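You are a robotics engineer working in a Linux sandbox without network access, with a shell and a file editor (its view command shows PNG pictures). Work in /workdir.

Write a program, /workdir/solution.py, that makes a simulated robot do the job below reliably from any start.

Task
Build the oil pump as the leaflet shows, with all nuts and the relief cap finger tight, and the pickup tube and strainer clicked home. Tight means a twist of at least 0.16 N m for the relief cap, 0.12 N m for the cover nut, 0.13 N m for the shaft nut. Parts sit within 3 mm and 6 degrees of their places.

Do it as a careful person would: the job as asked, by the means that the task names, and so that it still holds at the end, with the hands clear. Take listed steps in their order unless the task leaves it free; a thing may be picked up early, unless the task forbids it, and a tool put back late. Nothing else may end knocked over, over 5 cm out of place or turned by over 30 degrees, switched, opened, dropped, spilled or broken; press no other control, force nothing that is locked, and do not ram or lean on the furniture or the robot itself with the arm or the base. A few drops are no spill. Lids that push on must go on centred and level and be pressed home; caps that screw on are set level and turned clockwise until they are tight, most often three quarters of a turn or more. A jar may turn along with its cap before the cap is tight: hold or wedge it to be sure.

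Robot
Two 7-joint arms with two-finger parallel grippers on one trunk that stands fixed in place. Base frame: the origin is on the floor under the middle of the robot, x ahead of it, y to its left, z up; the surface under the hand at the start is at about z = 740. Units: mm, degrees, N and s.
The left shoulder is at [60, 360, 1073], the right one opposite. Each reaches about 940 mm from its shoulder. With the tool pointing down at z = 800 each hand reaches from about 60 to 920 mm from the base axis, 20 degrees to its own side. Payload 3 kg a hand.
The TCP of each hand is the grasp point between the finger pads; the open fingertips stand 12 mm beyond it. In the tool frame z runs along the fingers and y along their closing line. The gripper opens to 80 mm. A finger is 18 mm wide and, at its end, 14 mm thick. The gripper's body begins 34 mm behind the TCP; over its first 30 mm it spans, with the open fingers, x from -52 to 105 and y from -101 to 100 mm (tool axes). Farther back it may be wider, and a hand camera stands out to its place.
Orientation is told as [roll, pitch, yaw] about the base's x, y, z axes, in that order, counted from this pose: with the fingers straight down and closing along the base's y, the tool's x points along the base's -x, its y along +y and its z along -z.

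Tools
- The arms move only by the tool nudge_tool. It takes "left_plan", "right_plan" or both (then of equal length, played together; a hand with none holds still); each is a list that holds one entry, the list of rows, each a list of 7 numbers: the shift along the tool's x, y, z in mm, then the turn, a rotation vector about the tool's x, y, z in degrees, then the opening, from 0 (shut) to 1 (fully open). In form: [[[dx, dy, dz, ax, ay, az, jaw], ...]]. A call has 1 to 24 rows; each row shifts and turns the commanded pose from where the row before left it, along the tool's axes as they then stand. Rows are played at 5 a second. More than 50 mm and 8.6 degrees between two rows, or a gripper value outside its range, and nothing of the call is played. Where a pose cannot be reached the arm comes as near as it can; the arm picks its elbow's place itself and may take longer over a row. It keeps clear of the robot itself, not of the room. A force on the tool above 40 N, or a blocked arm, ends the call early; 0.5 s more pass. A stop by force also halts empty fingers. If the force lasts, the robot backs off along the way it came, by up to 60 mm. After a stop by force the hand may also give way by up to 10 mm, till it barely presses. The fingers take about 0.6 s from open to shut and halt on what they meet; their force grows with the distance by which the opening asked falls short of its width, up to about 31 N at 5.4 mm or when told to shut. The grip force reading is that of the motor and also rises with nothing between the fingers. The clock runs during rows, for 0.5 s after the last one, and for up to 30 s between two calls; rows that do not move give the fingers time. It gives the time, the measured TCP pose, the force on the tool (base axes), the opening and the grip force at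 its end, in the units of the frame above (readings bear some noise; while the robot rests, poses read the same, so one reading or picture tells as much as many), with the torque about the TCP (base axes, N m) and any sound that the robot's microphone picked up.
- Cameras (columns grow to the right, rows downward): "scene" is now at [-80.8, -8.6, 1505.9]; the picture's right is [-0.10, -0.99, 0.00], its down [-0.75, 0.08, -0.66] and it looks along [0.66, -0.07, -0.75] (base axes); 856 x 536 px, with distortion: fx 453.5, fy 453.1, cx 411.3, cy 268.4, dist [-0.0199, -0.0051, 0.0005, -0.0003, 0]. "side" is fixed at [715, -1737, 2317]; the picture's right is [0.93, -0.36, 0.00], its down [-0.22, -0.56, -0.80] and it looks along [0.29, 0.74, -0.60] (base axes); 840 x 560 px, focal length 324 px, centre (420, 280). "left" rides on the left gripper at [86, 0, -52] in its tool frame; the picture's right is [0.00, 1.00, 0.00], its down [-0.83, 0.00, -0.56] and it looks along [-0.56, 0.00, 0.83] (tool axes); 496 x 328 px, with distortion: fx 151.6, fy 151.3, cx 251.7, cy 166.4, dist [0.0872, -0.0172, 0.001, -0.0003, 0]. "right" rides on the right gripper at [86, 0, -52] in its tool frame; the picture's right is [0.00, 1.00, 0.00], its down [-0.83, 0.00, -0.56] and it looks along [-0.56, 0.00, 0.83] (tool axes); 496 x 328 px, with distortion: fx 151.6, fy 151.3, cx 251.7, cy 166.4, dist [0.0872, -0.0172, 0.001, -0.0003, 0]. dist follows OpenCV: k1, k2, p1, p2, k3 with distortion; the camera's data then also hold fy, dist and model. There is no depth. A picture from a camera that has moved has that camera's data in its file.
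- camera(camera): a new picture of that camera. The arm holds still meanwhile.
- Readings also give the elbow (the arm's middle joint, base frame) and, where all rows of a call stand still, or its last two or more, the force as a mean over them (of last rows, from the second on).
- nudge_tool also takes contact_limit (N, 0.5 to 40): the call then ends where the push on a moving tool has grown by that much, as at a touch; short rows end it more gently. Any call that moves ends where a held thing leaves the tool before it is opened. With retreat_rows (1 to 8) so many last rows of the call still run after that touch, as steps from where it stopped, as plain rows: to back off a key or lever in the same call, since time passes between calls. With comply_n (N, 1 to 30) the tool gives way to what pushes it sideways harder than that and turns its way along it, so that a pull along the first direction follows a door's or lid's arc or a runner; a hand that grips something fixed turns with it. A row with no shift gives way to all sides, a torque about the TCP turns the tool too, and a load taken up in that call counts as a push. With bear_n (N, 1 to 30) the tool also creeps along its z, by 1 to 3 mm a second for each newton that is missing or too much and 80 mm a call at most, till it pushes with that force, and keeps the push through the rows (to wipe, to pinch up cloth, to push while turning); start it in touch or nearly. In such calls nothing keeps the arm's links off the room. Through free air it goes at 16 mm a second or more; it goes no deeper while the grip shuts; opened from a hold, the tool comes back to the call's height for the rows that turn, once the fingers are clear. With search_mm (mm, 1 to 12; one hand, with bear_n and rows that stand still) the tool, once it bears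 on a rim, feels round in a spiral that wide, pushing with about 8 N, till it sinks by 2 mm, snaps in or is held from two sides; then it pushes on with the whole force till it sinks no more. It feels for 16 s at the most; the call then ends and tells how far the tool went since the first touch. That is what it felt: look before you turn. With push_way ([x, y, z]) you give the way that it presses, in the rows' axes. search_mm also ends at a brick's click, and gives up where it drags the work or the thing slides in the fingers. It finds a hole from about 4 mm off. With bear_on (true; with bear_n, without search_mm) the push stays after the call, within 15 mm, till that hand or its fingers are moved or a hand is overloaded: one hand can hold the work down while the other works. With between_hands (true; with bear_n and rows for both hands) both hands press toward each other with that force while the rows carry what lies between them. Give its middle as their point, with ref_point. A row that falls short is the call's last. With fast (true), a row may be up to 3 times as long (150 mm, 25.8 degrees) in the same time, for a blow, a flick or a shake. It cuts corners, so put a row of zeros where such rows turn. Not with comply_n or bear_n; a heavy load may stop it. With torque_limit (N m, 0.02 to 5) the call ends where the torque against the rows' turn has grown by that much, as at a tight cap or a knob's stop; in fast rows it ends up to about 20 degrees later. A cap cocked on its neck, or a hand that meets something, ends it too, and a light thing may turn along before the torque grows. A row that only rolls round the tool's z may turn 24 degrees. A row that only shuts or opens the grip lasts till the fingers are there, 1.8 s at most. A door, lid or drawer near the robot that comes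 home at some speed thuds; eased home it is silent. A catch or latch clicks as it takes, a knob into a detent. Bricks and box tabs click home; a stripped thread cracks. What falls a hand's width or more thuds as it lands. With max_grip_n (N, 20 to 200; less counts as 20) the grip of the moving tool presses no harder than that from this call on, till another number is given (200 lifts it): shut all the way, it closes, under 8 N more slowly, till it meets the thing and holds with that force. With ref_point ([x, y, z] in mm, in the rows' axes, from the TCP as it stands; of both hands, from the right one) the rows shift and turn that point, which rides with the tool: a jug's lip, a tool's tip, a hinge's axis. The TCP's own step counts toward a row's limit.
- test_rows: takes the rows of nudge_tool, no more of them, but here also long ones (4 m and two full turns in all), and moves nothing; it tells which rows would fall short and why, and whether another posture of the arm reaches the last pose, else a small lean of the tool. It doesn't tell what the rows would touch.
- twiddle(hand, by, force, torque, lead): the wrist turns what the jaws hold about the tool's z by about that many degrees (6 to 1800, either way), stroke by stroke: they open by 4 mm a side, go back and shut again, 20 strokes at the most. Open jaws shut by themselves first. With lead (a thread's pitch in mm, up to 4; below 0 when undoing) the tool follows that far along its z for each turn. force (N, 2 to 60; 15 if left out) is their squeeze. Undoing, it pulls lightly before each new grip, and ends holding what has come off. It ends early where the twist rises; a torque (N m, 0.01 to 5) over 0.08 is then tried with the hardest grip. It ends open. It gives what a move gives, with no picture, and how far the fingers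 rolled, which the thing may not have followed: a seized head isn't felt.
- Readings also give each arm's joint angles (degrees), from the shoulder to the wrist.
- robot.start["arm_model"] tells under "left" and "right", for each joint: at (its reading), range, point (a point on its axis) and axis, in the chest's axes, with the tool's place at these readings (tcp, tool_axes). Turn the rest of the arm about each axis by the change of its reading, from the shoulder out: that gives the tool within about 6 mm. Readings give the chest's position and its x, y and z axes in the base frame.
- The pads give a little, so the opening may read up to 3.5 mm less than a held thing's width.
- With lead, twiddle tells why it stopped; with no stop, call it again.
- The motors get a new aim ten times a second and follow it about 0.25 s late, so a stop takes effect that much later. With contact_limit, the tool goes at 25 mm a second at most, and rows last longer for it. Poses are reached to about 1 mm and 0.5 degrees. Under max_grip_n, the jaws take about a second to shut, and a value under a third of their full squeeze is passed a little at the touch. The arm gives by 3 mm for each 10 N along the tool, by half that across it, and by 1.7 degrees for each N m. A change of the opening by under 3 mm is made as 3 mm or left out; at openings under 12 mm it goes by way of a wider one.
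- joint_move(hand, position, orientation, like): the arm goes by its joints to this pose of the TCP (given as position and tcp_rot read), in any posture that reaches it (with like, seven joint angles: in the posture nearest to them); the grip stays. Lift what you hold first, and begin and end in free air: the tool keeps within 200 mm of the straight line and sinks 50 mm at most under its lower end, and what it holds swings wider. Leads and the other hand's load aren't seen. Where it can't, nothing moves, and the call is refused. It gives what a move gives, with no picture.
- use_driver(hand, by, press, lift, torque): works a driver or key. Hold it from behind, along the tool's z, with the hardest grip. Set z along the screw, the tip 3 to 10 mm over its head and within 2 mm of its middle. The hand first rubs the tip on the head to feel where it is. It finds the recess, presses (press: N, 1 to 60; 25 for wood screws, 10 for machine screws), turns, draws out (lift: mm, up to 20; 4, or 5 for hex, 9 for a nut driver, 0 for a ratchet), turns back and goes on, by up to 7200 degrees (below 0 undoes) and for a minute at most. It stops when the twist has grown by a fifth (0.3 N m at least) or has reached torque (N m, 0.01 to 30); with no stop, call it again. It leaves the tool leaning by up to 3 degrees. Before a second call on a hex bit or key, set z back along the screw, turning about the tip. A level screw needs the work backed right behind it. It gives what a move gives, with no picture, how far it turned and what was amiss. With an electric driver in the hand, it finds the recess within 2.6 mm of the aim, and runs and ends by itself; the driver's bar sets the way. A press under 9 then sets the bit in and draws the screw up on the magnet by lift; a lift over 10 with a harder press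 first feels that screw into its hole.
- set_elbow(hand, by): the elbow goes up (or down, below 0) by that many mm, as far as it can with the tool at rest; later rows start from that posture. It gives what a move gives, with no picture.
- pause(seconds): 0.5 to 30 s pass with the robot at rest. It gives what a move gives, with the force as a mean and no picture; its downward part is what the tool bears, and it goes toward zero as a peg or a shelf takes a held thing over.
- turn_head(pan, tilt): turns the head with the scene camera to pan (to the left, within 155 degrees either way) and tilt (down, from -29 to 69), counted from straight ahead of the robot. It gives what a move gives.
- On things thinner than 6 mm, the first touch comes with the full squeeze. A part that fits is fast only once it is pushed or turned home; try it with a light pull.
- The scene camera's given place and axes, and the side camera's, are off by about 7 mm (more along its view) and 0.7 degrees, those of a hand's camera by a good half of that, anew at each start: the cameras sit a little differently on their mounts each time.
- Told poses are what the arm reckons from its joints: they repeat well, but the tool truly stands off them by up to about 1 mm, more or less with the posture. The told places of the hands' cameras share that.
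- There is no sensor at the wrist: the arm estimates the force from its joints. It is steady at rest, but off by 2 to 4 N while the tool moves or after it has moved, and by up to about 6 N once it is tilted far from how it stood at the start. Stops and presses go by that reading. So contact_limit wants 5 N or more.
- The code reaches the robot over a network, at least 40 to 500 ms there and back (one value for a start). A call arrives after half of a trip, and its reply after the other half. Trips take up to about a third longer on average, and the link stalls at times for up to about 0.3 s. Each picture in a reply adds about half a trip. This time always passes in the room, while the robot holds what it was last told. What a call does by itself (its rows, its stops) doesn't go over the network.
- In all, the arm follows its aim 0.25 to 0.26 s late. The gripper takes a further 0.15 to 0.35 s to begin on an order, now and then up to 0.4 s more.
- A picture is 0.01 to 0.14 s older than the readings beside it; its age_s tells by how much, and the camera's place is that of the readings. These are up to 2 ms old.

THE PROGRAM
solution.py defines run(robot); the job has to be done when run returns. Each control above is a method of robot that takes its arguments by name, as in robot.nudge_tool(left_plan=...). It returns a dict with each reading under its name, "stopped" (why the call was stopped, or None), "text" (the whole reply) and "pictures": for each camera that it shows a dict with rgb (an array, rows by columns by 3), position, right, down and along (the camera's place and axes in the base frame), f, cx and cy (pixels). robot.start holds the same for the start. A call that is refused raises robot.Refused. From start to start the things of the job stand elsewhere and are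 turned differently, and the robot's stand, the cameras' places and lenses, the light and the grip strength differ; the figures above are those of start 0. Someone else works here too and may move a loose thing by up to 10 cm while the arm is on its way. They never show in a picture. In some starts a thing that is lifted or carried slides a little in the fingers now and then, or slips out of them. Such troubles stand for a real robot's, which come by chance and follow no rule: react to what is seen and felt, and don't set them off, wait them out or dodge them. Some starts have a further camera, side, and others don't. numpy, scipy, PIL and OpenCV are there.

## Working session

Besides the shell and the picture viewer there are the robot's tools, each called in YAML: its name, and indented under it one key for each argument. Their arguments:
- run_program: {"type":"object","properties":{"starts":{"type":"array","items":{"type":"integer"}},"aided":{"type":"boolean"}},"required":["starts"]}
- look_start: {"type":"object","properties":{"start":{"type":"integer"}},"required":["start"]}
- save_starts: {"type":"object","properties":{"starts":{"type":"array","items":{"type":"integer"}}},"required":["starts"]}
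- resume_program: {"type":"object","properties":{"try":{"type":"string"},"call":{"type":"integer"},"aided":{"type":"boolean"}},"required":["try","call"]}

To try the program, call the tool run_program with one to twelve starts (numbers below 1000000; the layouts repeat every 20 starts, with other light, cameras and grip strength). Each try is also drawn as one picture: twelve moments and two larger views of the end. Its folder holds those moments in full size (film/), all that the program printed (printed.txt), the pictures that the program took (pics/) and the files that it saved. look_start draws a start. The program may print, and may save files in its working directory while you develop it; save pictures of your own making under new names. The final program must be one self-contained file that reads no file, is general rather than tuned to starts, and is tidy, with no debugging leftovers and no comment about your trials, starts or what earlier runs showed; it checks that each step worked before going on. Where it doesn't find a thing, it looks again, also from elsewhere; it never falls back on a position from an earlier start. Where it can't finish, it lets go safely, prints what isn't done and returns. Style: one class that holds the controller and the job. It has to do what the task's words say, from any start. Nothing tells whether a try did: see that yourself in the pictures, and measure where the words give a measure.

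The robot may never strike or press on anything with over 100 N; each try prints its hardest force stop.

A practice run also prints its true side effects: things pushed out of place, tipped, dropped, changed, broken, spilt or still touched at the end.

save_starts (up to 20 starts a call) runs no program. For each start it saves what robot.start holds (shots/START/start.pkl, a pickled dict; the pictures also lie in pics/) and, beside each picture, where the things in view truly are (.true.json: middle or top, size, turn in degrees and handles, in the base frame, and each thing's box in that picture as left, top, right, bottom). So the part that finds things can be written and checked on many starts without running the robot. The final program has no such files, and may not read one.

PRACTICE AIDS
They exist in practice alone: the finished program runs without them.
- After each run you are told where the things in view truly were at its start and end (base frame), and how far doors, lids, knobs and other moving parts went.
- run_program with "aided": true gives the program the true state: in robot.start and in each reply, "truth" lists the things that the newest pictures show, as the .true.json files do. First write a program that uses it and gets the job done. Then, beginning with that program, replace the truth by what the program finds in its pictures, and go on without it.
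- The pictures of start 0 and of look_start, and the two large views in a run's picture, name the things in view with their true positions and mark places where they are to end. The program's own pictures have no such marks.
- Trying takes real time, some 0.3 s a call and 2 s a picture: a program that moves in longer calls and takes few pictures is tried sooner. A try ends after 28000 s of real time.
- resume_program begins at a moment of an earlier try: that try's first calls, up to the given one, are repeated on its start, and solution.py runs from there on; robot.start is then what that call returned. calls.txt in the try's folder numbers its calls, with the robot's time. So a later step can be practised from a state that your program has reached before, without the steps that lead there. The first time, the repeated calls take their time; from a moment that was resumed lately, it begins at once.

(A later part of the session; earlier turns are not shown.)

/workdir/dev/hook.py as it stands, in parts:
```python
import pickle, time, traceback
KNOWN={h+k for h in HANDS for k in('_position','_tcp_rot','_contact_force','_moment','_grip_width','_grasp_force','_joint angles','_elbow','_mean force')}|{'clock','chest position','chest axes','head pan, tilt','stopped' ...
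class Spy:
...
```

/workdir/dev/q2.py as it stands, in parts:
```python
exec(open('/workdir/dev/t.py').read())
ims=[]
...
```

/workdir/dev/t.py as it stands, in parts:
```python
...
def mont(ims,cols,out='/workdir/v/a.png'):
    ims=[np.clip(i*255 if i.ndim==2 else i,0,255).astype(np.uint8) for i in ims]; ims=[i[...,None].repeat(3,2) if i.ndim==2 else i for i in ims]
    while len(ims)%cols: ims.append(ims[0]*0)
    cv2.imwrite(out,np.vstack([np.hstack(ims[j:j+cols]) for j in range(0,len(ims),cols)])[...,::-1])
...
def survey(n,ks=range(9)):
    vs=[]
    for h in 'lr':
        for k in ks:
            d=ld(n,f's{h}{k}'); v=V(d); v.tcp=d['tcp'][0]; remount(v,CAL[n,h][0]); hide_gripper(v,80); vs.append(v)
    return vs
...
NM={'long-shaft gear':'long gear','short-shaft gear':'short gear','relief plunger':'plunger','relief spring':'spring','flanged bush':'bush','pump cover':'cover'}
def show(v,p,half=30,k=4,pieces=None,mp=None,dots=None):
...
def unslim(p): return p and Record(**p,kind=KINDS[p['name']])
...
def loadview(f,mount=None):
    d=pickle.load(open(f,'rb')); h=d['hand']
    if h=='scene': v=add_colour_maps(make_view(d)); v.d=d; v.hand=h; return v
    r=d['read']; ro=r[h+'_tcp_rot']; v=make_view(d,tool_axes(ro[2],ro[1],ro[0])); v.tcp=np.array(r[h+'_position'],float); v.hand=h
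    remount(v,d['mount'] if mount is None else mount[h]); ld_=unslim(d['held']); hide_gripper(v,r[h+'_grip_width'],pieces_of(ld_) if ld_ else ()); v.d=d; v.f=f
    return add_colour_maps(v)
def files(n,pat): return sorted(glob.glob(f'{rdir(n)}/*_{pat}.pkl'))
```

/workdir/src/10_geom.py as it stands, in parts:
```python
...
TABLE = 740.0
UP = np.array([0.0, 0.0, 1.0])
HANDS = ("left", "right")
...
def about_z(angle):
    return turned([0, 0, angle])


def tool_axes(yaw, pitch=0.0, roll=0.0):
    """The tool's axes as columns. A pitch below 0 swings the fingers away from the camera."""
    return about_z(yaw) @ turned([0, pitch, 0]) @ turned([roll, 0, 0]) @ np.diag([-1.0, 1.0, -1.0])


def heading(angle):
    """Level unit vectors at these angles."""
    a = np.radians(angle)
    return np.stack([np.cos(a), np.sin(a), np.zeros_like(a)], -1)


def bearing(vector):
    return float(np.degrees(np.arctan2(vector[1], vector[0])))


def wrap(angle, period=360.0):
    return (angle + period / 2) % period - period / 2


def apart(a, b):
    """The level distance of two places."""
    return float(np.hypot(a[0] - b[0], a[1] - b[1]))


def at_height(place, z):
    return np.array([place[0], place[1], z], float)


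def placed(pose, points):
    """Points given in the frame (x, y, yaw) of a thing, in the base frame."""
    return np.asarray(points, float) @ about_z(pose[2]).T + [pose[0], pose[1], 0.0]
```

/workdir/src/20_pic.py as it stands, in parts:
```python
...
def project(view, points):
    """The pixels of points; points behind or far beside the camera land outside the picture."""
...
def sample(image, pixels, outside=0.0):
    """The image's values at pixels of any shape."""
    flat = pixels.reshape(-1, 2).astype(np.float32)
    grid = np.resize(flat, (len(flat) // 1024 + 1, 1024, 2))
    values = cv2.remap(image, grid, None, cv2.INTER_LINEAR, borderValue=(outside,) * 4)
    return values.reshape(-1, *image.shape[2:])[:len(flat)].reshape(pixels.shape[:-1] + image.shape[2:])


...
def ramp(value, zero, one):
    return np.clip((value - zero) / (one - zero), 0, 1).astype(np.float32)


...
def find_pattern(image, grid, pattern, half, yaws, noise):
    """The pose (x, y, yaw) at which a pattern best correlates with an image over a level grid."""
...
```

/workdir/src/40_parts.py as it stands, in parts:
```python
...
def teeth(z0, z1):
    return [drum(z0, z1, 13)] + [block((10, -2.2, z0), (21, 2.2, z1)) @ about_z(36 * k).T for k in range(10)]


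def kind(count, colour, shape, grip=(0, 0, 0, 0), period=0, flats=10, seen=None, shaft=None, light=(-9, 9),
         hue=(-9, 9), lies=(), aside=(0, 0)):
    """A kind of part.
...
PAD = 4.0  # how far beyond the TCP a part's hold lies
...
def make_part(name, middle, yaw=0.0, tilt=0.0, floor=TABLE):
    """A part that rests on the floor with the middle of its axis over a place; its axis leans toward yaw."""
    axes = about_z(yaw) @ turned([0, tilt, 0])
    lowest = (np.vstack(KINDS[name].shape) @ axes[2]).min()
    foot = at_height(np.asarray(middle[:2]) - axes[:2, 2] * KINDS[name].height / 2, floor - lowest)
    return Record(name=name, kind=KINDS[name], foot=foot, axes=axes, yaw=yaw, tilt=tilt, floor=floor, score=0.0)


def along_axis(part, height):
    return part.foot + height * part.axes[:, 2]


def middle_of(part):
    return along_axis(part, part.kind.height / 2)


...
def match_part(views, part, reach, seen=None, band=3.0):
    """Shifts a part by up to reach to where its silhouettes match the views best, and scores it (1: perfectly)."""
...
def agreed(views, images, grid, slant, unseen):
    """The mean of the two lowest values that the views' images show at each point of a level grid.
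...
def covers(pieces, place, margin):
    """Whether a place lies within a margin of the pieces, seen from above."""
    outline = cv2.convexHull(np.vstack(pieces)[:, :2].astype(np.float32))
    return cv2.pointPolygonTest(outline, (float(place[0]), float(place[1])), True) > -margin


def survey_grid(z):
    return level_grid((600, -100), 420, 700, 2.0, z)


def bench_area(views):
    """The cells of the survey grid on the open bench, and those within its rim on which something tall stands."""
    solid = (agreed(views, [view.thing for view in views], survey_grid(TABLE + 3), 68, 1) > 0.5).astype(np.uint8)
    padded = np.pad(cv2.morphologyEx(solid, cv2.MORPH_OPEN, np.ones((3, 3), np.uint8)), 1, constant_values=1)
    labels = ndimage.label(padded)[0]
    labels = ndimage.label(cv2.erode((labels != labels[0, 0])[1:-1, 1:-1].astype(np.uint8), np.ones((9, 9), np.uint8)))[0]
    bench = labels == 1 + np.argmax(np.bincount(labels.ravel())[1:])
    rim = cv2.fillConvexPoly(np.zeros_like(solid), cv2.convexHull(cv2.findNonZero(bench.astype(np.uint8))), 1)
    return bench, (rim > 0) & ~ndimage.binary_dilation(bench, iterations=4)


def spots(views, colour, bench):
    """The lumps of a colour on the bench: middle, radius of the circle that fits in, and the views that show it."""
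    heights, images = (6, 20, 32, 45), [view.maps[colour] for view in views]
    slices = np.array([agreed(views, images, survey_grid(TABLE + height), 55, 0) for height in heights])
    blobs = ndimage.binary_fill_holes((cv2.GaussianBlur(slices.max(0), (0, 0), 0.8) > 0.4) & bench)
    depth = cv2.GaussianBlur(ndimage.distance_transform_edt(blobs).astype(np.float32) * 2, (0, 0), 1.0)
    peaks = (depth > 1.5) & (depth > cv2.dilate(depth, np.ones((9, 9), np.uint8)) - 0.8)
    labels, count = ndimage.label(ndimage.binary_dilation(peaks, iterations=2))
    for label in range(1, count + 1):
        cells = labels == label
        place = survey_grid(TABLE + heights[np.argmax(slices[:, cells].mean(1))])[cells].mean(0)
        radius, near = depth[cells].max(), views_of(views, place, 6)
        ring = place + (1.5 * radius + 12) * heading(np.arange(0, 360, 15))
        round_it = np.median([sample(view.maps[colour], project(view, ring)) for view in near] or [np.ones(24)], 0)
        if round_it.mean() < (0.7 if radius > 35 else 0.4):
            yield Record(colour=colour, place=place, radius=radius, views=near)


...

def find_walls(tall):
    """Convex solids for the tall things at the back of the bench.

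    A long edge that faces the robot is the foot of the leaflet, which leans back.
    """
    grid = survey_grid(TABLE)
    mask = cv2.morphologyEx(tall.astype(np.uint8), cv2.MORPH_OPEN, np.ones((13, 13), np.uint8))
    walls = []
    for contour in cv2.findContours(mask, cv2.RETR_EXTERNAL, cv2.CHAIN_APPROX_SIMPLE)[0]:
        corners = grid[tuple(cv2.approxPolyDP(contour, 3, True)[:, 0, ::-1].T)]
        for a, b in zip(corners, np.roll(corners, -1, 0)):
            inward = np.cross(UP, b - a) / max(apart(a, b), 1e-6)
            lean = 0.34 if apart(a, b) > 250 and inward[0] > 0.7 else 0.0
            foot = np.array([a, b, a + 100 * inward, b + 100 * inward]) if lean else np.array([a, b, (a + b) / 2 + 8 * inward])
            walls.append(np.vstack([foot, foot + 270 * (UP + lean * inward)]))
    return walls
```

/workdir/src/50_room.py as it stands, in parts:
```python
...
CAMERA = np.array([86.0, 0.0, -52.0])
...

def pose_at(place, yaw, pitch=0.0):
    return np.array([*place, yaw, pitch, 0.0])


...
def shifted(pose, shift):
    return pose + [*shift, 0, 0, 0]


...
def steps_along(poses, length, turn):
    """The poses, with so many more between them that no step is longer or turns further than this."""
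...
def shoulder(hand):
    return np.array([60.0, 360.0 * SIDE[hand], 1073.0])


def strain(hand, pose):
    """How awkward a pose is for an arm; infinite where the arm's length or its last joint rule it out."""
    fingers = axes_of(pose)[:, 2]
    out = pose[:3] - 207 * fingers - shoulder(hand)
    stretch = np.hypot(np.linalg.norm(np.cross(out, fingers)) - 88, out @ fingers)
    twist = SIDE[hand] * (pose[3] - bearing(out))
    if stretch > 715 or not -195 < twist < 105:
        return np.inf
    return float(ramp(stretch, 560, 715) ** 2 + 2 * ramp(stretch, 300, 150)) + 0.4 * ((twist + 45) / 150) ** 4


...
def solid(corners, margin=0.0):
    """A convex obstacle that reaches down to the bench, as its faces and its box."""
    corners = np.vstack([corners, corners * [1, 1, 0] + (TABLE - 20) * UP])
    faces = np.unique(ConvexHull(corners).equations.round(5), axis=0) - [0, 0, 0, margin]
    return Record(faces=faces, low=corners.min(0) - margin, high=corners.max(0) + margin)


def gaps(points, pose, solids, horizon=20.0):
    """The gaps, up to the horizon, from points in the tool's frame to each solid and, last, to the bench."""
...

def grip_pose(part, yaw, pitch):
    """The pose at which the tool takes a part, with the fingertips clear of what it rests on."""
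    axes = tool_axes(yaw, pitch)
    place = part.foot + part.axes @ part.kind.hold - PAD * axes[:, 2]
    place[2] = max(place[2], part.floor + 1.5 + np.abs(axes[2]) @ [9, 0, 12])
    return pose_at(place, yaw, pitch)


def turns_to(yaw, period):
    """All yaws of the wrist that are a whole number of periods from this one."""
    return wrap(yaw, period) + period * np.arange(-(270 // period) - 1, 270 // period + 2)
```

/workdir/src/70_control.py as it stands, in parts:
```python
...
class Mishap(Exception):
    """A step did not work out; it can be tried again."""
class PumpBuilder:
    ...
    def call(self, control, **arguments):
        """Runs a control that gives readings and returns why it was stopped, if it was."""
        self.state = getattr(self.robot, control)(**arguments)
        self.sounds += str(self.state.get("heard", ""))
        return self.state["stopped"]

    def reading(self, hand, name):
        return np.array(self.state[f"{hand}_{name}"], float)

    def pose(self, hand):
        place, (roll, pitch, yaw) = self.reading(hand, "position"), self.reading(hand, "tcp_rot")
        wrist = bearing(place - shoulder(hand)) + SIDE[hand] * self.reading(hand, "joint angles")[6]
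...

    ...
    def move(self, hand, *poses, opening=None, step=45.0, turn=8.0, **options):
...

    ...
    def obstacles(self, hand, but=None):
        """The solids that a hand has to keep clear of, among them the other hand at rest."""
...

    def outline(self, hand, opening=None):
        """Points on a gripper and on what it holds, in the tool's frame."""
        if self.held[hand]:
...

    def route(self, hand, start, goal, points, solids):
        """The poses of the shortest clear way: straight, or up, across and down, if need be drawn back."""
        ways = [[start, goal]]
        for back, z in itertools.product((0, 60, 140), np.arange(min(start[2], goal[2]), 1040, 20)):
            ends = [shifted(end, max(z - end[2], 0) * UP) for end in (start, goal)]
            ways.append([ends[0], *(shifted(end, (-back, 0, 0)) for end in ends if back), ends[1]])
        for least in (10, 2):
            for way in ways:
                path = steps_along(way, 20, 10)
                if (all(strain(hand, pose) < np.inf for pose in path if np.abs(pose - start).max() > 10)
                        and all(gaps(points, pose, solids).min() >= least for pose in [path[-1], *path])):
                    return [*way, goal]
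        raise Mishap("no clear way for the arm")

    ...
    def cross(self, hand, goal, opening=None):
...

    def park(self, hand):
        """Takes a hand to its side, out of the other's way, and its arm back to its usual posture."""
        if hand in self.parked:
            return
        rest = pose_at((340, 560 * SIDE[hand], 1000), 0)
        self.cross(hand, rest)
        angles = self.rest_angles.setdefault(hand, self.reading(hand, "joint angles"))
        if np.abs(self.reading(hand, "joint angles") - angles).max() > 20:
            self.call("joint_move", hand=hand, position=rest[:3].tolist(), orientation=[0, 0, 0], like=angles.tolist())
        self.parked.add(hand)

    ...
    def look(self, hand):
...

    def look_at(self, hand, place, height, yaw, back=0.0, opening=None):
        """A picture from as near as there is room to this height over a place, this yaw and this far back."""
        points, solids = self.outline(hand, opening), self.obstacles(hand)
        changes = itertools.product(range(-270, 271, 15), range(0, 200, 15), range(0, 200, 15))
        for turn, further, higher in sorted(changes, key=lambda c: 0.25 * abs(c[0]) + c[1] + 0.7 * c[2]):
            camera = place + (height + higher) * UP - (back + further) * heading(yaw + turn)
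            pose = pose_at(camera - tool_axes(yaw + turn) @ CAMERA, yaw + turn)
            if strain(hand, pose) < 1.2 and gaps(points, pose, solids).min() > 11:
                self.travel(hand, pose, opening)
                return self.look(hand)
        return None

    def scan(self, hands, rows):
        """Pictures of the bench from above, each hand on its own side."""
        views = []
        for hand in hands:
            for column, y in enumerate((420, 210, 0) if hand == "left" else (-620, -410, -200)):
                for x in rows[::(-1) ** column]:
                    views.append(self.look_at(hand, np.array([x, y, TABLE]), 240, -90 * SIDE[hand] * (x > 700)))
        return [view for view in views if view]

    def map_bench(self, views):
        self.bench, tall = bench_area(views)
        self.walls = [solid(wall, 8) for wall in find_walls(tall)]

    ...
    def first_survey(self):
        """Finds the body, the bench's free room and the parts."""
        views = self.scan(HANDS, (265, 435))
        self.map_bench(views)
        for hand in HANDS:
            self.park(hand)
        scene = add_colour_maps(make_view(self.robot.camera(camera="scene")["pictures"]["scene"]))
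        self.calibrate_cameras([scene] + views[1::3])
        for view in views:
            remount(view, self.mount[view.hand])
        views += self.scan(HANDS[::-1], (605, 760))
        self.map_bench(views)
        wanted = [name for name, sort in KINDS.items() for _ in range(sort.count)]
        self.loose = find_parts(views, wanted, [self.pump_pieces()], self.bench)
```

```bash
cd /workdir && python - <<'E'
p='src/40_parts.py'; s=open(p).read()
a=s.index("def find_walls")
s=s[:a]+'''def find_walls(tall):
    """The corners of convex solids for the tall things at the back of the bench.

    A long edge that faces the robot is the foot of the leaflet, which leans back; all else counts as upright.
    """
    def sides(contour, tolerance):
        corners = survey_grid(TABLE)[tuple(cv2.approxPolyDP(contour, tolerance, True)[:, 0, ::-1].T)]
        return [(a, b, np.cross(UP, b - a) / max(apart(a, b), 1e-6)) for a, b in zip(corners, np.roll(corners, -1, 0))]

    mask = cv2.morphologyEx(tall.astype(np.uint8), cv2.MORPH_OPEN, np.ones((13, 13), np.uint8))
    contours = cv2.findContours(mask, cv2.RETR_EXTERNAL, cv2.CHAIN_APPROX_SIMPLE)[0]
    leaflets = [np.array([a, b, a + 200 * inward, b + 200 * inward, *([a, b] + 270 * (UP + 0.34 * inward))])
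                for contour in contours for a, b, inward in sides(contour, 12) if apart(a, b) > 250 and inward[0] > 0.7]
    return leaflets + [np.array([a, b, (a + b) / 2 + 8 * inward]) + 270 * UP
                       for contour in contours for a, b, inward in sides(contour, 3)
                       if not any(covers([leaflet], (a + b) / 2, 15) for leaflet in leaflets)]
'''
open(p,'w').write(s)
p='src/50_room.py'; s=open(p).read()
s=s.replace('''def pose_at(place, yaw, pitch=0.0):
    return np.array([*place, yaw, pitch, 0.0])''','''def pose_at(place, yaw, pitch=0.0, roll=0.0):
    return np.array([*place, yaw, pitch, roll], float)''')
s=s.replace('''    if stretch > 715 or not -195 < twist < 105:
        return np.inf
    return float(ramp(stretch, 560, 715) ** 2 + 2 * ramp(stretch, 300, 150)) + 0.4 * ((twist + 45) / 150) ** 4
''','''    if not (190 < stretch < 716 and -195 < twist < 105):
        return np.inf
    return float(ramp(stretch, 560, 716) ** 2 + 4 * ramp(stretch, 300, 190) ** 2) + 0.4 * ((twist + 45) / 150) ** 4


def swing(hand, start, goal, pull):
    """Poses on an arc round the shoulder from one pose to another, drawn in by pull where the arm has room."""
    centre = shoulder(hand)
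    ends = [(apart(end, centre) - np.clip(apart(end, centre) - 400, 0, pull), bearing(end[:3] - centre), *end[2:])
            for end in (start, goal)]
    return [np.array([*(centre + reach * heading(angle))[:2], *rest])
            for reach, angle, *rest in np.linspace(*ends, int(abs(ends[0][1] - ends[1][1]) / 25) + 2)]
''')
a=s.index("def grip_pose"); b=s.index("def turns_to")
s=s[:a]+'''def grip_pose(part, yaw, pitch=0.0, roll=0.0):
    """The pose at which the tool takes a part, with the fingertips clear of what it rests on."""
    axes = tool_axes(yaw, pitch, roll)
    place = part.foot + part.axes @ part.kind.hold - PAD * axes[:, 2]
    place[2] = max(place[2], part.floor + 1.5 + np.abs(axes[2]) @ [9, part.kind.opening / 2 + 14, 12])
    return pose_at(place, yaw, pitch, roll)


'''+s[b:]
open(p,'w').write(s)
p='src/70_control.py'; s=open(p).read()
s=s.replace('''        return self.state["stopped"]
''','''        return self.state["stopped"] or ("out of reach" if "out of reach" in self.state["text"] else None)
''')
a=s.index("    def route("); b=s.index("    def park(")
s=s[:a]+'''    def route(self, hand, goal, opening=None):
        """The poses of a short, clear way: up as far as need be, round the shoulder, and down."""
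        start, points, solids = self.pose(hand), self.outline(hand, opening), self.obstacles(hand)
        heights = np.arange(min(start[2], goal[2]), 1040, 20)
        for least, pull, z in itertools.product((10, 2), (0, 70, 160), heights):
            ends = [shifted(end, max(z - end[2], 0) * UP) for end in (start, goal)]
            way = [ends[0], *swing(hand, *ends, pull), ends[1]]
            path = steps_along(way, 20, 10)
            if (all(strain(hand, pose) < np.inf for pose in path if np.abs(pose - start).max() > 10)
                    and all(gaps(points, pose, solids).min() >= least for pose in [path[-1], *path])):
                return [*way, goal]
        return None

    def travel(self, hand, goal, opening=None):
        """Takes a hand to a pose through free air, once the other hand is at rest."""
        self.park(HANDS[hand == "left"])
        self.follow(hand, self.route(hand, goal, opening), opening)

    def follow(self, hand, way, opening=None):
        stopped = self.move(hand, *way, opening=opening) if way else "no clear way"
        if stopped:
            raise Mishap(f"the {hand} arm did not arrive: {stopped}")
        if abs(self.reading(hand, "joint angles")[2]) > 30 and abs(way[-1][4]) < 10:
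            self.call("set_elbow", hand=hand, by=100)

'''+s[b:]
s=s.replace("        self.cross(hand, rest)\n","        self.follow(hand, self.route(hand, rest))\n")
a=s.index("    def look_at("); b=s.index("    def scan(")
s=s[:a]+'''    def look_at(self, hand, place, height, yaw, back=0.0, opening=None):
        """A picture from as near as there is room to this height over a place, this yaw and this far back."""
        self.park(HANDS[hand == "left"])
        points, solids, poses = self.outline(hand, opening), self.obstacles(hand), []
        for turn, further, higher in sorted(itertools.product(range(-270, 271, 15), range(0, 200, 15), range(0, 130, 15)),
                                            key=lambda change: 0.25 * abs(change[0]) + change[1] + 0.9 * change[2]):
            camera = place + (height + higher) * UP - (back + further) * heading(yaw + turn)
            poses.append(pose_at(camera - tool_axes(yaw + turn) @ CAMERA, yaw + turn))
        clear = (pose for pose in poses if strain(hand, pose) < 1.3 and gaps(points, pose, solids).min() > 11)
        for way in filter(None, (self.route(hand, pose, opening) for pose in itertools.islice(clear, 12))):
            self.follow(hand, way, opening)
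            return self.look(hand)
        return None

'''+s[b:]
s=s.replace("(265, 435)","(300, 450)")
open(p,'w').write(s)
p='dev/hook.py'; s=open(p).read()
s=s.replace("""j7 {o[h+'_joint angles'][6]}\"""","""j{[int(a) for a in o[h+'_joint angles']]}\"""").replace("|{'clock',","""|{h+" joints allow a turn about the tool's z of" for h in HANDS}|{'clock',""")
open(p,'w').write(s)
E
cat > dev/q3.py <<'E'
exec(open('/workdir/dev/t.py').read())
ims=[]
def px(p): return np.stack([(550-p[...,1])*.3,(1050-p[...,0])*.3],-1)
for n in range(20,40):
    vs=survey(n,[0,1,4,5,6,7]); bench,tall=bench_area(vs); W=find_walls(tall)
    g=survey_grid(740); im=np.full((150,400,3),255,np.uint8)
    for m,c in((bench,(200,255,200)),(tall,(200,200,255))):
        q=px(g[m]).astype(int); q=q[(q>=0).all(1)&(q[:,0]<399)&(q[:,1]<149)]; im[q[:,1],q[:,0]]=c
    for pc in W: cv2.polylines(im,[cv2.convexHull(px(pc).astype(np.int32))],True,(200,0,0) if len(pc)==6 else (0,0,0),1)
    cv2.putText(im,str(n),(5,15),0,.5,(0,0,0)); ims.append(im)
mont(ims,4)
E
python dev/q3.py
```

```text
(no output)
```

View /workdir/v/a.png

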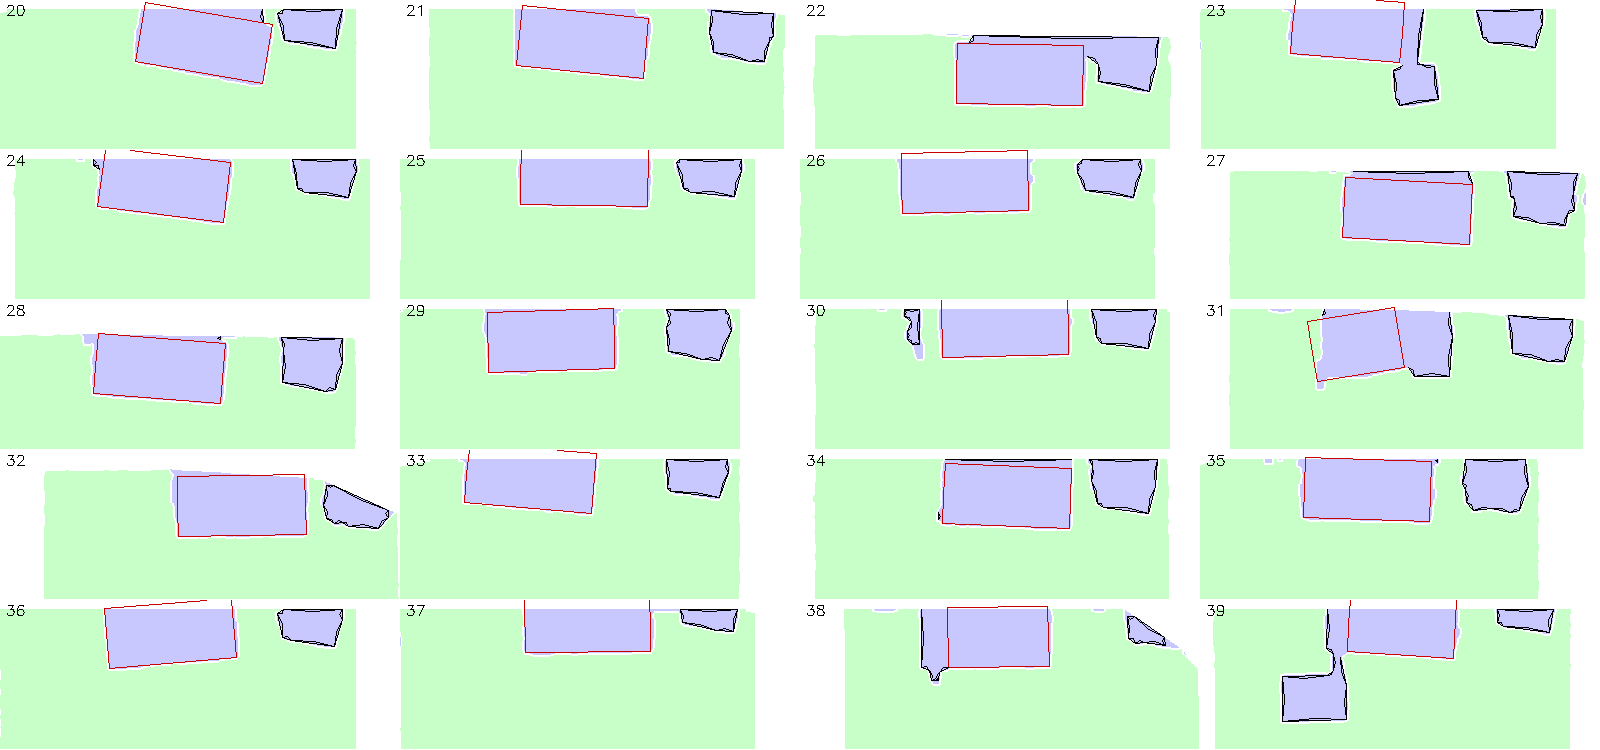

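```bash
cd /workdir && python - <<'E'
p='src/40_parts.py'; s=open(p).read()
s=s[:s.index("def find_walls")].rstrip()+"\n"
a=s.index("def bench_area"); b=s.index("def spots")
s=s[:a]+'''def map_bench(views):
    """The cells of the survey grid on the open bench, and convex pieces for the leaflet and the box behind it."""
    def square(cells):
        return np.ones((cells, cells), np.uint8)

    def footprint(points):
        return ((np.abs(points[..., 1]) < 210) & (points[..., 0] > 0)).astype(float)

    grid = survey_grid(TABLE)
    free = (agreed(views, [view.thing for view in views], grid + 3 * UP, 68, 1) < 0.5).astype(np.uint8)
    labels = ndimage.label(cv2.morphologyEx(free, cv2.MORPH_OPEN, square(9)))[0]
    largest = (labels == 1 + np.argmax(np.bincount(labels.ravel())[1:])).astype(np.uint8)
    top = cv2.fillConvexPoly(np.zeros_like(free), cv2.convexHull(cv2.findNonZero(largest)), 1)
    taken = top * (1 - free)
    stand = find_pattern(taken[150:], grid[150:], footprint, (60, 250), np.arange(-24, 25, 1.5), 0.2)[0]
    own = (grid - at_height(stand, 0)) @ about_z(stand[2])
    behind = (own[..., 0] > -6) & (np.abs(own[..., 1]) < 216)
    boxes = cv2.morphologyEx(taken * (~behind & (own[..., 0] > -20)), cv2.MORPH_OPEN, square(29))
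    labels, count = ndimage.label(boxes)
    walls = [placed(stand, [(x, y, TABLE + z) for x, z in ((0, 0), (93, 268), (195, 0)) for y in (-211, 211)])]
    walls += [grid[labels == label] + 200 * UP for label in range(1, count + 1)]
    return (cv2.erode(top * (1 - cv2.dilate(boxes, square(9))), square(9)) > 0) & ~behind, walls


'''+s[b:]
open(p,'w').write(s)
p='src/70_control.py'; s=open(p).read()
s=s.replace('''    def map_bench(self, views):
        self.bench, tall = bench_area(views)
        self.walls = [solid(wall, 8) for wall in find_walls(tall)]''','''    def map_room(self, views):
        self.bench, (leaflet, *boxes) = map_bench(views)
        self.walls = [solid(leaflet, 6)] + [solid(box, 15) for box in boxes]''').replace("self.map_bench(","self.map_room(")
open(p,'w').write(s)
E
cat > dev/q3.py <<'E'
exec(open('/workdir/dev/t.py').read())
ims=[]
def px(p): return np.stack([(550-p[...,1])*.3,(1050-p[...,0])*.3],-1)
for n in range(20,40):
    t0=time.time(); vs=survey(n,[0,1,4,5,6,7]); bench,W=map_bench(vs); W2=map_bench(survey(n))[1]
    g=survey_grid(740); im=np.full((150,400,3),255,np.uint8)
    for m,c in((bench,(200,255,200)),):
        q=px(g[m]).astype(int); q=q[(q>=0).all(1)&(q[:,0]<399)&(q[:,1]<149)]; im[q[:,1],q[:,0]]=c
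    for L,c in((W,(200,0,0)),(W2,(0,0,200))):
      for pc in L: cv2.polylines(im,[cv2.convexHull(px(pc).astype(np.int32))],True,c,1)
    cv2.putText(im,str(n),(5,15),0,.5,(0,0,0)); ims.append(im); print(n,np.abs(W[0]-W2[0]).max().round(0),round(time.time()-t0,1),end=' | ')
mont(ims,4)
E
python dev/q3.py
```

```text
20 6.0 2.9 | 21 6.0 2.9 | 22 4.0 2.7 | 23 4.0 2.8 | 24 4.0 2.8 | 25 4.0 2.9 | 26 4.0 2.8 | 27 2.0 2.8 | 28 4.0 2.9 | 29 2.0 2.8 | 30 4.0 3.0 | 31 16.0 2.8 | 32 2.0 2.7 | 33 16.0 2.8 | 34 10.0 2.8 | 35 6.0 2.7 | 36 12.0 2.7 | 37 4.0 2.6 | 38 6.0 2.7 | 39 12.0 2.7 | 
```

View /workdir/v/a.png

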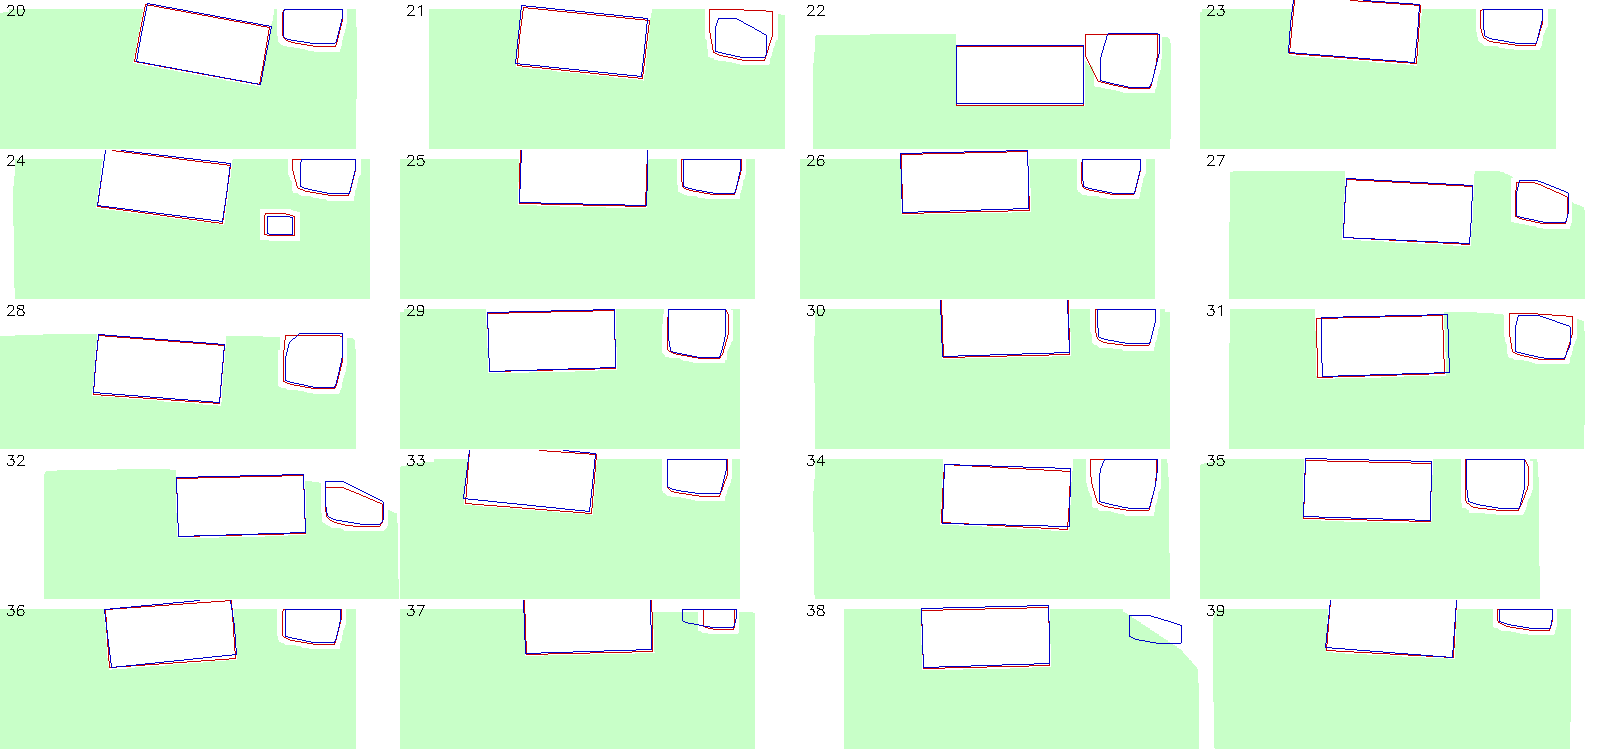

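```bash
cd /workdir && python - <<'E'
p='src/40_parts.py'; s=open(p).read()
s=s.replace('''    top = cv2.fillConvexPoly(np.zeros_like(free), cv2.convexHull(cv2.findNonZero(largest)), 1)
''','''    corners = cv2.boxPoints(cv2.minAreaRect(cv2.findNonZero(largest)))
    top = cv2.fillConvexPoly(np.zeros_like(free), corners.astype(np.int32), 1)
''')
s=s.replace('''    boxes = cv2.morphologyEx(taken * (~behind & (own[..., 0] > -20)), cv2.MORPH_OPEN, square(29))
    labels, count = ndimage.label(boxes)
''','''    labels = ndimage.label(cv2.morphologyEx(taken * (~behind & (own[..., 0] > -20)), cv2.MORPH_OPEN, square(29)))[0]
    boxes = np.unique(labels[(labels > 0) & (own[..., 0] > 115)])
''')
s=s.replace('''    walls += [grid[labels == label] + 200 * UP for label in range(1, count + 1)]
    return (cv2.erode(top * (1 - cv2.dilate(boxes, square(9))), square(9)) > 0) & ~behind, walls''','''    walls += [grid[labels == label] + 200 * UP for label in boxes]
    return (cv2.erode(top * ~np.isin(labels, boxes), square(9)) > 0) & ~behind, walls''')
open(p,'w').write(s)
E
cat >> dev/t.py <<'E'
NM.update({'pickup tube':'tube','pickup strainer':'strainer'})
RUNS=sorted(glob.glob('/workdir/runs/02[23]_start*'))
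def closeups(names=None,runs=None):
    for r in runs or RUNS:
        for f in files(r,'nadir*'):
            k=int(os.path.basename(f).split('nadir')[1].split('_')[0]); nm=f.split('_')[-1][:-4].replace('-',' ')
            if names and nm not in names or not files(r,f'hover{k}_*'): continue
            v=loadview(f); u=loadview(files(r,f'hover{k}_*')[0]); p=unslim(v.d['loose'][k])
            T=[t for t in v.d['truth']+u.d['truth'] if p.name in NM.get(t['name'],t['name']) and apart(t['centre'],middle_of(p))<12]
            yield r[-2:],p,v,u,(T[0] if T else None)
E
cat > dev/q4.py <<'E'
exec(open('/workdir/dev/t.py').read())
from collections import defaultdict
E=defaultdict(list)
for r,p,v,u,t in closeups():
    if t is None: print('no truth',r,p.name); continue
    A=about_z(bearing(u.tcp-u.place)); row=[]
    for vs in([v],[u],[v,u]):
        q=match_part(vs,p,6,band=2.0); row+=[*((middle_of(q)-t['centre'])@A)[:2],q.score]
    E[p.name].append(row)
for k,e in E.items():
    e=np.array(e); print(f'{k:11}',len(e),'mean',e.mean(0),'\n               sd  ',e.std(0),'minscore',e[:,[2,5]].min(0))
E
python dev/q4.py
```

```text
no truth 57 tube
no truth 57 shaft nut
no truth 57 strainer
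no truth 58 tube
no truth 58 shaft nut
no truth 58 strainer
no truth 40 tube
no truth 40 shaft nut
no truth 40 strainer
no truth 41 tube
no truth 41 shaft nut
no truth 41 strainer
no truth 45 tube
no truth 45 shaft nut
no truth 45 strainer
no truth 46 strainer
no truth 47 strainer
no truth 47 shaft nut
no truth 49 tube
no truth 49 shaft nut
no truth 49 strainer
no truth 50 shaft nut
no truth 50 strainer
no truth 51 shaft nut
no truth 51 strainer
no truth 51 tube
cover       10 mean [ 0.38  0.68  0.79 -0.12  1.32  0.72  0.31  0.77  0.76] 
               sd   [0.63 0.88 0.04 1.01 1.95 0.23 0.66 0.86 0.1 ] minscore [0.7  0.03]
cover nut   39 mean [-0.2   0.34  0.87  0.26  0.32  0.82 -0.14  0.34  0.85] 
               sd   [0.89 0.8  0.03 0.82 0.83 0.05 0.86 0.79 0.03] minscore [0.8  0.63]
bush        18 mean [0.12 0.37 0.9  1.34 0.29 0.79 0.22 0.37 0.85] 
               sd   [0.69 0.82 0.02 0.62 0.8  0.13 0.65 0.78 0.04] minscore [0.85 0.45]
plunger     9 mean [-0.18 -0.07  0.86  0.79 -0.01  0.75 -0.09 -0.05  0.82] 
               sd   [0.52 0.41 0.04 0.77 0.64 0.09 0.53 0.46 0.04] minscore [0.77 0.63]
drive gear  10 mean [-0.65  0.6   0.53 -0.33  0.36  0.64 -0.55  0.51  0.57] 
               sd   [1.2  0.61 0.02 1.11 0.64 0.04 1.18 0.45 0.02] minscore [0.5  0.57]
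relief cap  9 mean [-0.35  0.14  0.75 -0.81  0.2   0.62 -0.43  0.15  0.7 ] 
               sd   [1.06 0.83 0.04 1.12 0.99 0.18 1.07 0.85 0.07] minscore [0.7  0.13]
dowel       19 mean [ 0.18 -0.14  0.79  0.86 -0.35  0.63  0.23 -0.18  0.73] 
               sd   [0.55 0.65 0.04 1.67 0.91 0.24 0.56 0.69 0.11] minscore [0.7  0.15]
long gear   9 mean [-0.84 -0.23  0.47 -0.46 -0.58  0.5  -1.06 -0.48  0.47] 
               sd   [0.85 1.65 0.02 2.19 0.88 0.12 0.93 0.86 0.04] minscore [0.45 0.24]
spring      8 mean [-0.35  0.08  0.88 -0.16  0.15  0.83 -0.31  0.1   0.86] 
               sd   [0.9  0.83 0.02 0.77 0.89 0.03 0.89 0.84 0.02] minscore [0.84 0.78]
short gear  9 mean [ 0.79  0.04  0.42 -0.49 -0.02  0.56  0.28  0.52  0.44] 
               sd   [1.34 3.34 0.02 0.77 0.83 0.1  1.05 1.25 0.03] minscore [0.4  0.34]
```

```bash
cd /workdir && cat > dev/q5.py <<'E'
exec(open('/workdir/dev/t.py').read())
ims=[]; cnt={}
for r,p,v,u,t in closeups(sys.argv[2:]):
    cnt[p.name]=cnt.get(p.name,0)+1
    if cnt[p.name]>int(sys.argv[1]): continue
    q=match_part([v,u],p,6,band=2.0); half=max(p.kind.radius*2.6+8,32) if p.name!='tube' else 96
    for w in(v,u): ims.append((p.name,cv2.resize(show(w,q,half,3),(192,192),interpolation=cv2.INTER_AREA)))
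ims.sort(key=lambda i:i[0]); mont([i[1] for i in ims],8)
E
python dev/q5.py 4 dowel "long gear" "short gear" "drive gear" strainer bush
```

```text
(no output)
```

View /workdir/v/a.png

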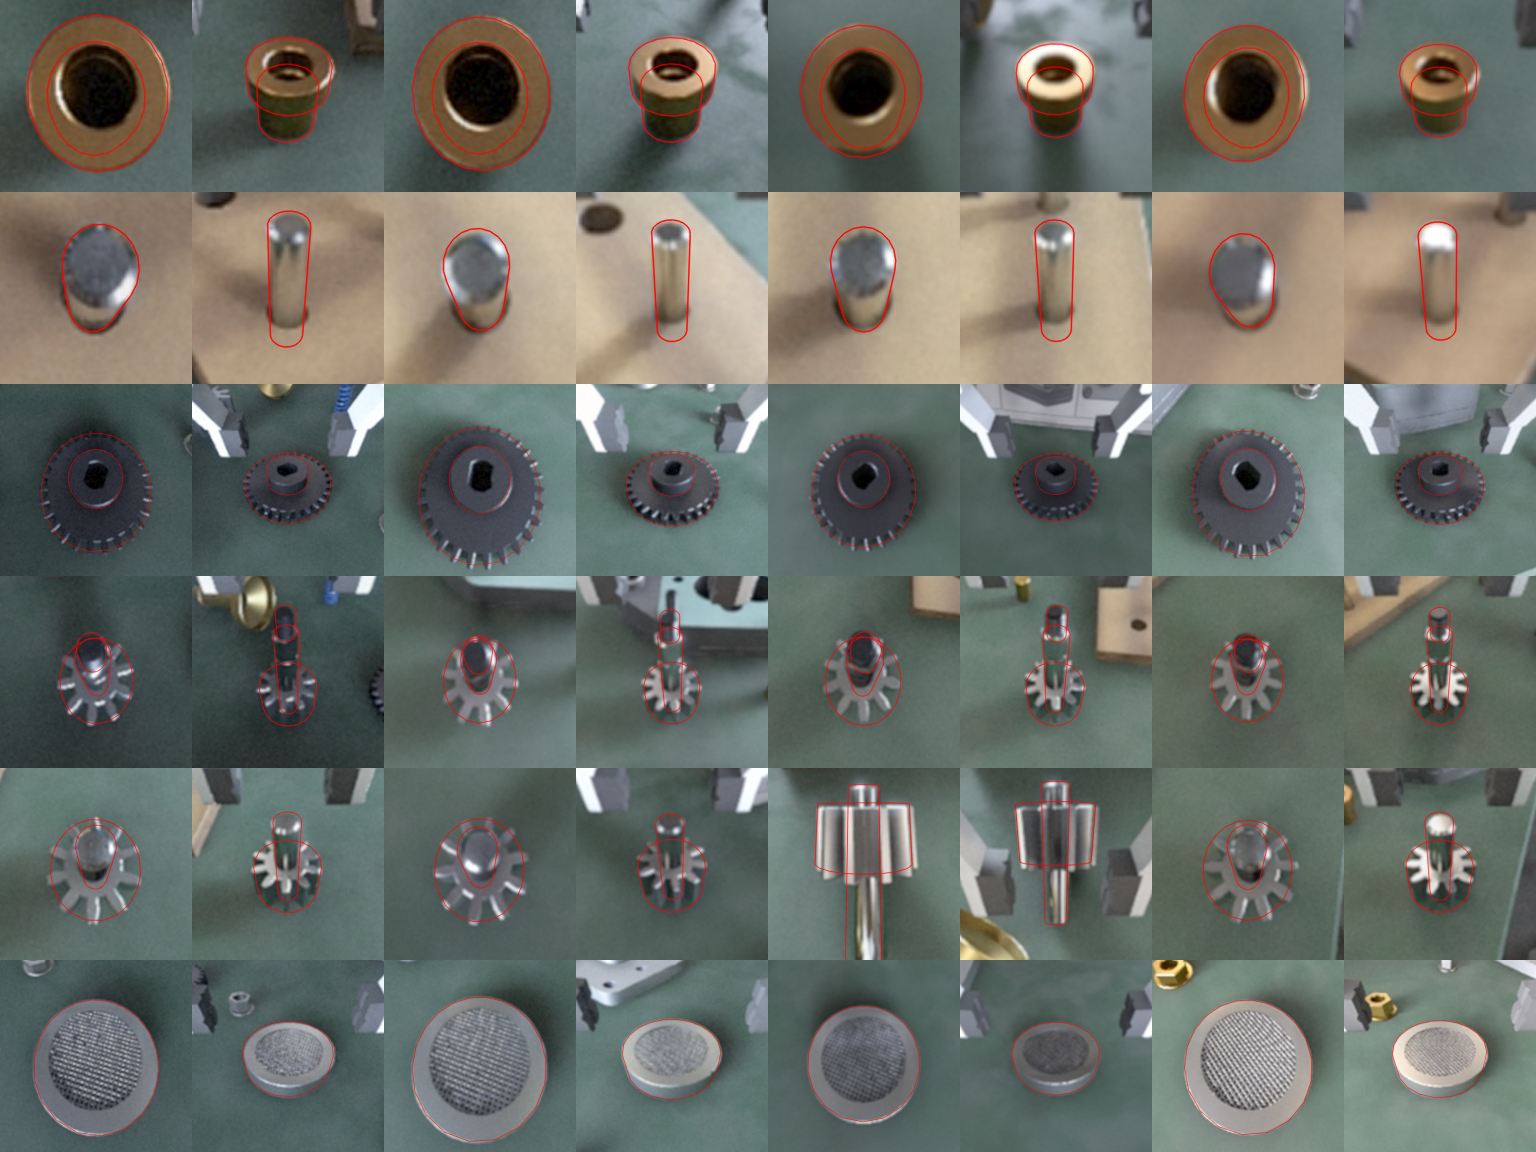

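```bash
cd /workdir && cat > src/45_close.py <<'E'

# --------------------------------------------------------------------------- a part from close by

def best_of(views, parts, reach, seen=None):
    return max((match_part(views, part, reach, seen, 2.0) for part in parts), key=lambda part: part.score)


def variants(part, turns=(0,), tilts=(0,)):
    return [make_part(part.name, middle_of(part), part.yaw + turn, part.tilt + tilt, part.floor)
            for turn in turns for tilt in tilts]


def hexagon_yaw(views, part, radius, heights):
    """The turn of a hexagon, from how sharply the brightness changes across the edges of its top and its foot."""
    yaws, energy = np.arange(0.0, 60.0, 2.0), np.zeros(30)
    corners = radius * heading(yaws[:, None] + np.arange(0, 361, 60))
    share = np.linspace(0.08, 0.92, 9)[:, None]
    edges = corners[:, :-1, None] * (1 - share) + corners[:, 1:, None] * share
    for view, height in itertools.product(views, heights):
        pixels = project(view, along_axis(part, height) + edges)
        along = pixels[:, :, -1:] - pixels[:, :, :1]
        along /= np.linalg.norm(along, axis=-1, keepdims=True)
        across = along[..., ::-1] * [1, -1]
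        image = np.dstack([view.light, view.maps[part.kind.colour]])
        change = [sum(np.linalg.norm(sample(image, pixels + k * across + 0.6 * way)
                                     - sample(image, pixels + k * across - 0.6 * way), axis=-1)
                      for k in (-0.6, 0, 0.6)) for way in (across, along)]
        facing = (edges.mean(2) @ (view.place - part.foot) > 0) | (height == heights[0])
        energy += ((np.sqrt(change[0]) - np.sqrt(change[1])).mean(2) * facing).sum(1)
    return bearing(np.maximum(energy - np.median(energy), 0) ** 2 @ heading(6 * yaws)) / 6
E
cat > dev/q6.py <<'E'
exec(open('/workdir/dev/t.py').read())
R=[];P=[]
for r,p,v,u,t in closeups(['cover nut','shaft nut']):
    q=match_part([v,u],p,6,band=2.0); R0={'cover nut':16,'shaft nut':19}[p.name]/np.sqrt(3); row=[]
    for vs in([v],[u],[v,u]):
        for rad,hs in((R0,(11,)),(R0,(11,3)),(R0-.5,(11,3))):
            row.append(hexagon_yaw(vs,q,rad,hs))
    R.append(wrap(np.array(row)-(t['yaw']+30 if t else row[-2]),60)); P.append(t is not None)
R=np.array(R);P=np.array(P)
for m in(P,~P): print(R[m].mean(0),'\n',R[m].std(0),'\n',np.abs(R[m]).max(0))
for r,p,v,u,t in closeups(['relief cap']):
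    t0=time.time(); q=best_of([v,u],variants(p,range(-30,30,3)),6); print('cap',r,round(wrap(q.yaw-t['yaw']-30,60),1),round(wrap(p.yaw-t['yaw']-30,60),1),round(q.score,2),round(match_part([u],q,2).score,2),round(time.time()-t0,1))
for r,p,v,u,t in closeups(['long gear','short gear']):
    if p.tilt: continue
    t0=time.time(); A=about_z(bearing(u.tcp-u.place)); o=[]
    for vs in([v],[u],[v,u]):
        q=best_of(vs,variants(p,range(-18,18,3)),6,teeth(31,32)); o+=[*((middle_of(q)-t['centre'])@A)[:2],wrap(q.yaw-t['yaw'],36),q.score]
    print(p.name[:4],r,np.array(o),round(time.time()-t0,1))
E
python dev/q6.py
```

```text
[-0.01  0.03  0.02  0.    0.08  0.    0.01  0.07  0.01] 
 [0.85 0.82 1.01 1.12 1.3  1.36 0.76 0.77 0.81] 
 [2.28 2.18 2.89 2.7  3.79 3.64 1.95 2.14 1.87]
[ 0.07 -0.12  0.1   1.63  1.34  0.82  0.16  0.    0.3 ] 
 [1.11 1.39 0.67 5.04 4.46 3.52 0.56 0.   1.45] 
 [ 2.36  3.3   1.32 15.69 13.81 10.73  1.29  0.    4.32]
cap 57 -0.0 3.0 0.73 0.72 0.1
cap 58 -1.0 2.0 0.76 0.73 0.1
cap 40 1.0 -2.0 0.7 0.7 0.0
cap 41 2.0 2.0 0.78 0.78 0.0
cap 45 -0.0 -3.0 0.72 0.67 0.0
cap 47 -1.0 -4.0 0.77 0.8 0.0
cap 49 1.0 4.0 0.71 0.68 0.0
cap 50 -0.0 -0.0 0.68 0.68 0.0
cap 51 0.0 3.0 0.52 0.14 0.1
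long 57 [ 0.43  0.37  1.    0.47  1.79  1.73 -2.    0.47  0.69  1.16 -2.    0.45] 0.1
shor 58 [ 1.04 -0.13  0.    0.75  2.56 -0.18  0.    0.68  1.31 -0.2   0.    0.69] 0.1
shor 40 [-0.87  0.56  0.    0.64  0.37  0.23  0.    0.56 -0.55  0.39  0.    0.6 ] 0.1
long 40 [-0.5  -1.86  1.    0.64  0.45 -1.14  1.    0.45 -0.3  -1.71  1.    0.56] 0.1
long 41 [ 0.06 -0.2  -1.    0.76  1.48 -0.54 -1.    0.7   0.37 -0.33 -1.    0.73] 0.1
shor 45 [ 0.99 -0.81  0.    0.77  2.59 -0.33  0.    0.66  1.22 -0.73  0.    0.72] 0.1
long 45 [ 0.5  -0.53  2.    0.74  1.44 -0.81 -1.    0.65  0.66 -0.58  2.    0.7 ] 0.1
shor 46 [ 0.07 -0.56  1.    0.63  1.87  0.16  1.    0.59  0.57 -0.22  1.    0.58] 0.1
long 46 [-0.03  0.43  0.    0.77  1.   -0.28  0.    0.66  0.25  0.16  0.    0.71] 0.1
long 47 [ 1.31 -0.1   1.    0.77  2.45 -0.46  1.    0.74  1.56 -0.21  1.    0.74] 0.1
shor 47 [ 1.12  1.61 -1.    0.75  2.76  1.91 -1.    0.61  1.49  1.78 -1.    0.66] 0.1
shor 49 [-0.36 -0.18  0.    0.63  1.36 -0.27  0.    0.52  0.   -0.21  0.    0.57] 0.1
long 49 [-0.57 -0.74  0.    0.64  0.45 -0.44  0.    0.57 -0.3  -0.69  0.    0.6 ] 0.1
long 50 [ 0.46 -0.52 -1.    0.67  1.46 -0.07 -1.    0.65  0.71 -0.38 -1.    0.67] 0.1
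shor 50 [ 0.24 -1.56  1.    0.71  2.52 -1.37  1.    0.59  0.55 -1.55  1.    0.63] 0.1
long 51 [-1.58 -0.05 -1.    0.72 -0.36 -0.24 -1.    0.66 -1.22 -0.09 -1.    0.68] 0.1
shor 51 [ 0.77  0.73 -1.    0.68  2.58  0.22 -1.    0.54  1.12  0.61 -1.    0.61] 0.1
```

```bash
cd /workdir && cat > dev/q7.py <<'E'
exec(open('/workdir/dev/t.py').read())
ims=[]
for r,p,v,u,t in closeups():
    seen=teeth(31,32) if 'gear' in p.name and p.kind.period and not p.tilt else None
    q=best_of([v],variants(p,range(-18,18,3) if seen else [0]),6,seen); s=match_part([u],q,2,seen,2.).score
    if min(s,q.score)<.5:
        print(r,p.name,round(q.score,2),round(s,2)); half=max(p.kind.radius*2.6+8,40) if p.name!='tube' else 96
        for w in(v,u):
            for mp in(None,w.maps[p.kind.colour]): ims.append(cv2.resize(show(w,q,half,3,mp=mp),(192,192),interpolation=cv2.INTER_AREA))
mont(ims,8)
E
python dev/q7.py
```

```text
57 long gear 0.47 0.46
58 dowel 0.75 0.32
40 shaft nut 0.0 0.0
40 bush 0.93 0.47
40 long gear 0.64 0.45
41 short gear 0.46 0.44
41 dowel 0.73 0.06
41 dowel 0.76 0.32
45 tube 0.5 0.56
46 dowel 0.81 0.25
47 cover 0.78 0.0
50 drive gear 0.5 0.64
50 dowel 0.82 0.5
51 dowel 0.86 0.15
51 bush 0.9 0.46
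51 relief cap 0.71 0.13
51 tube 0.4 0.42
```

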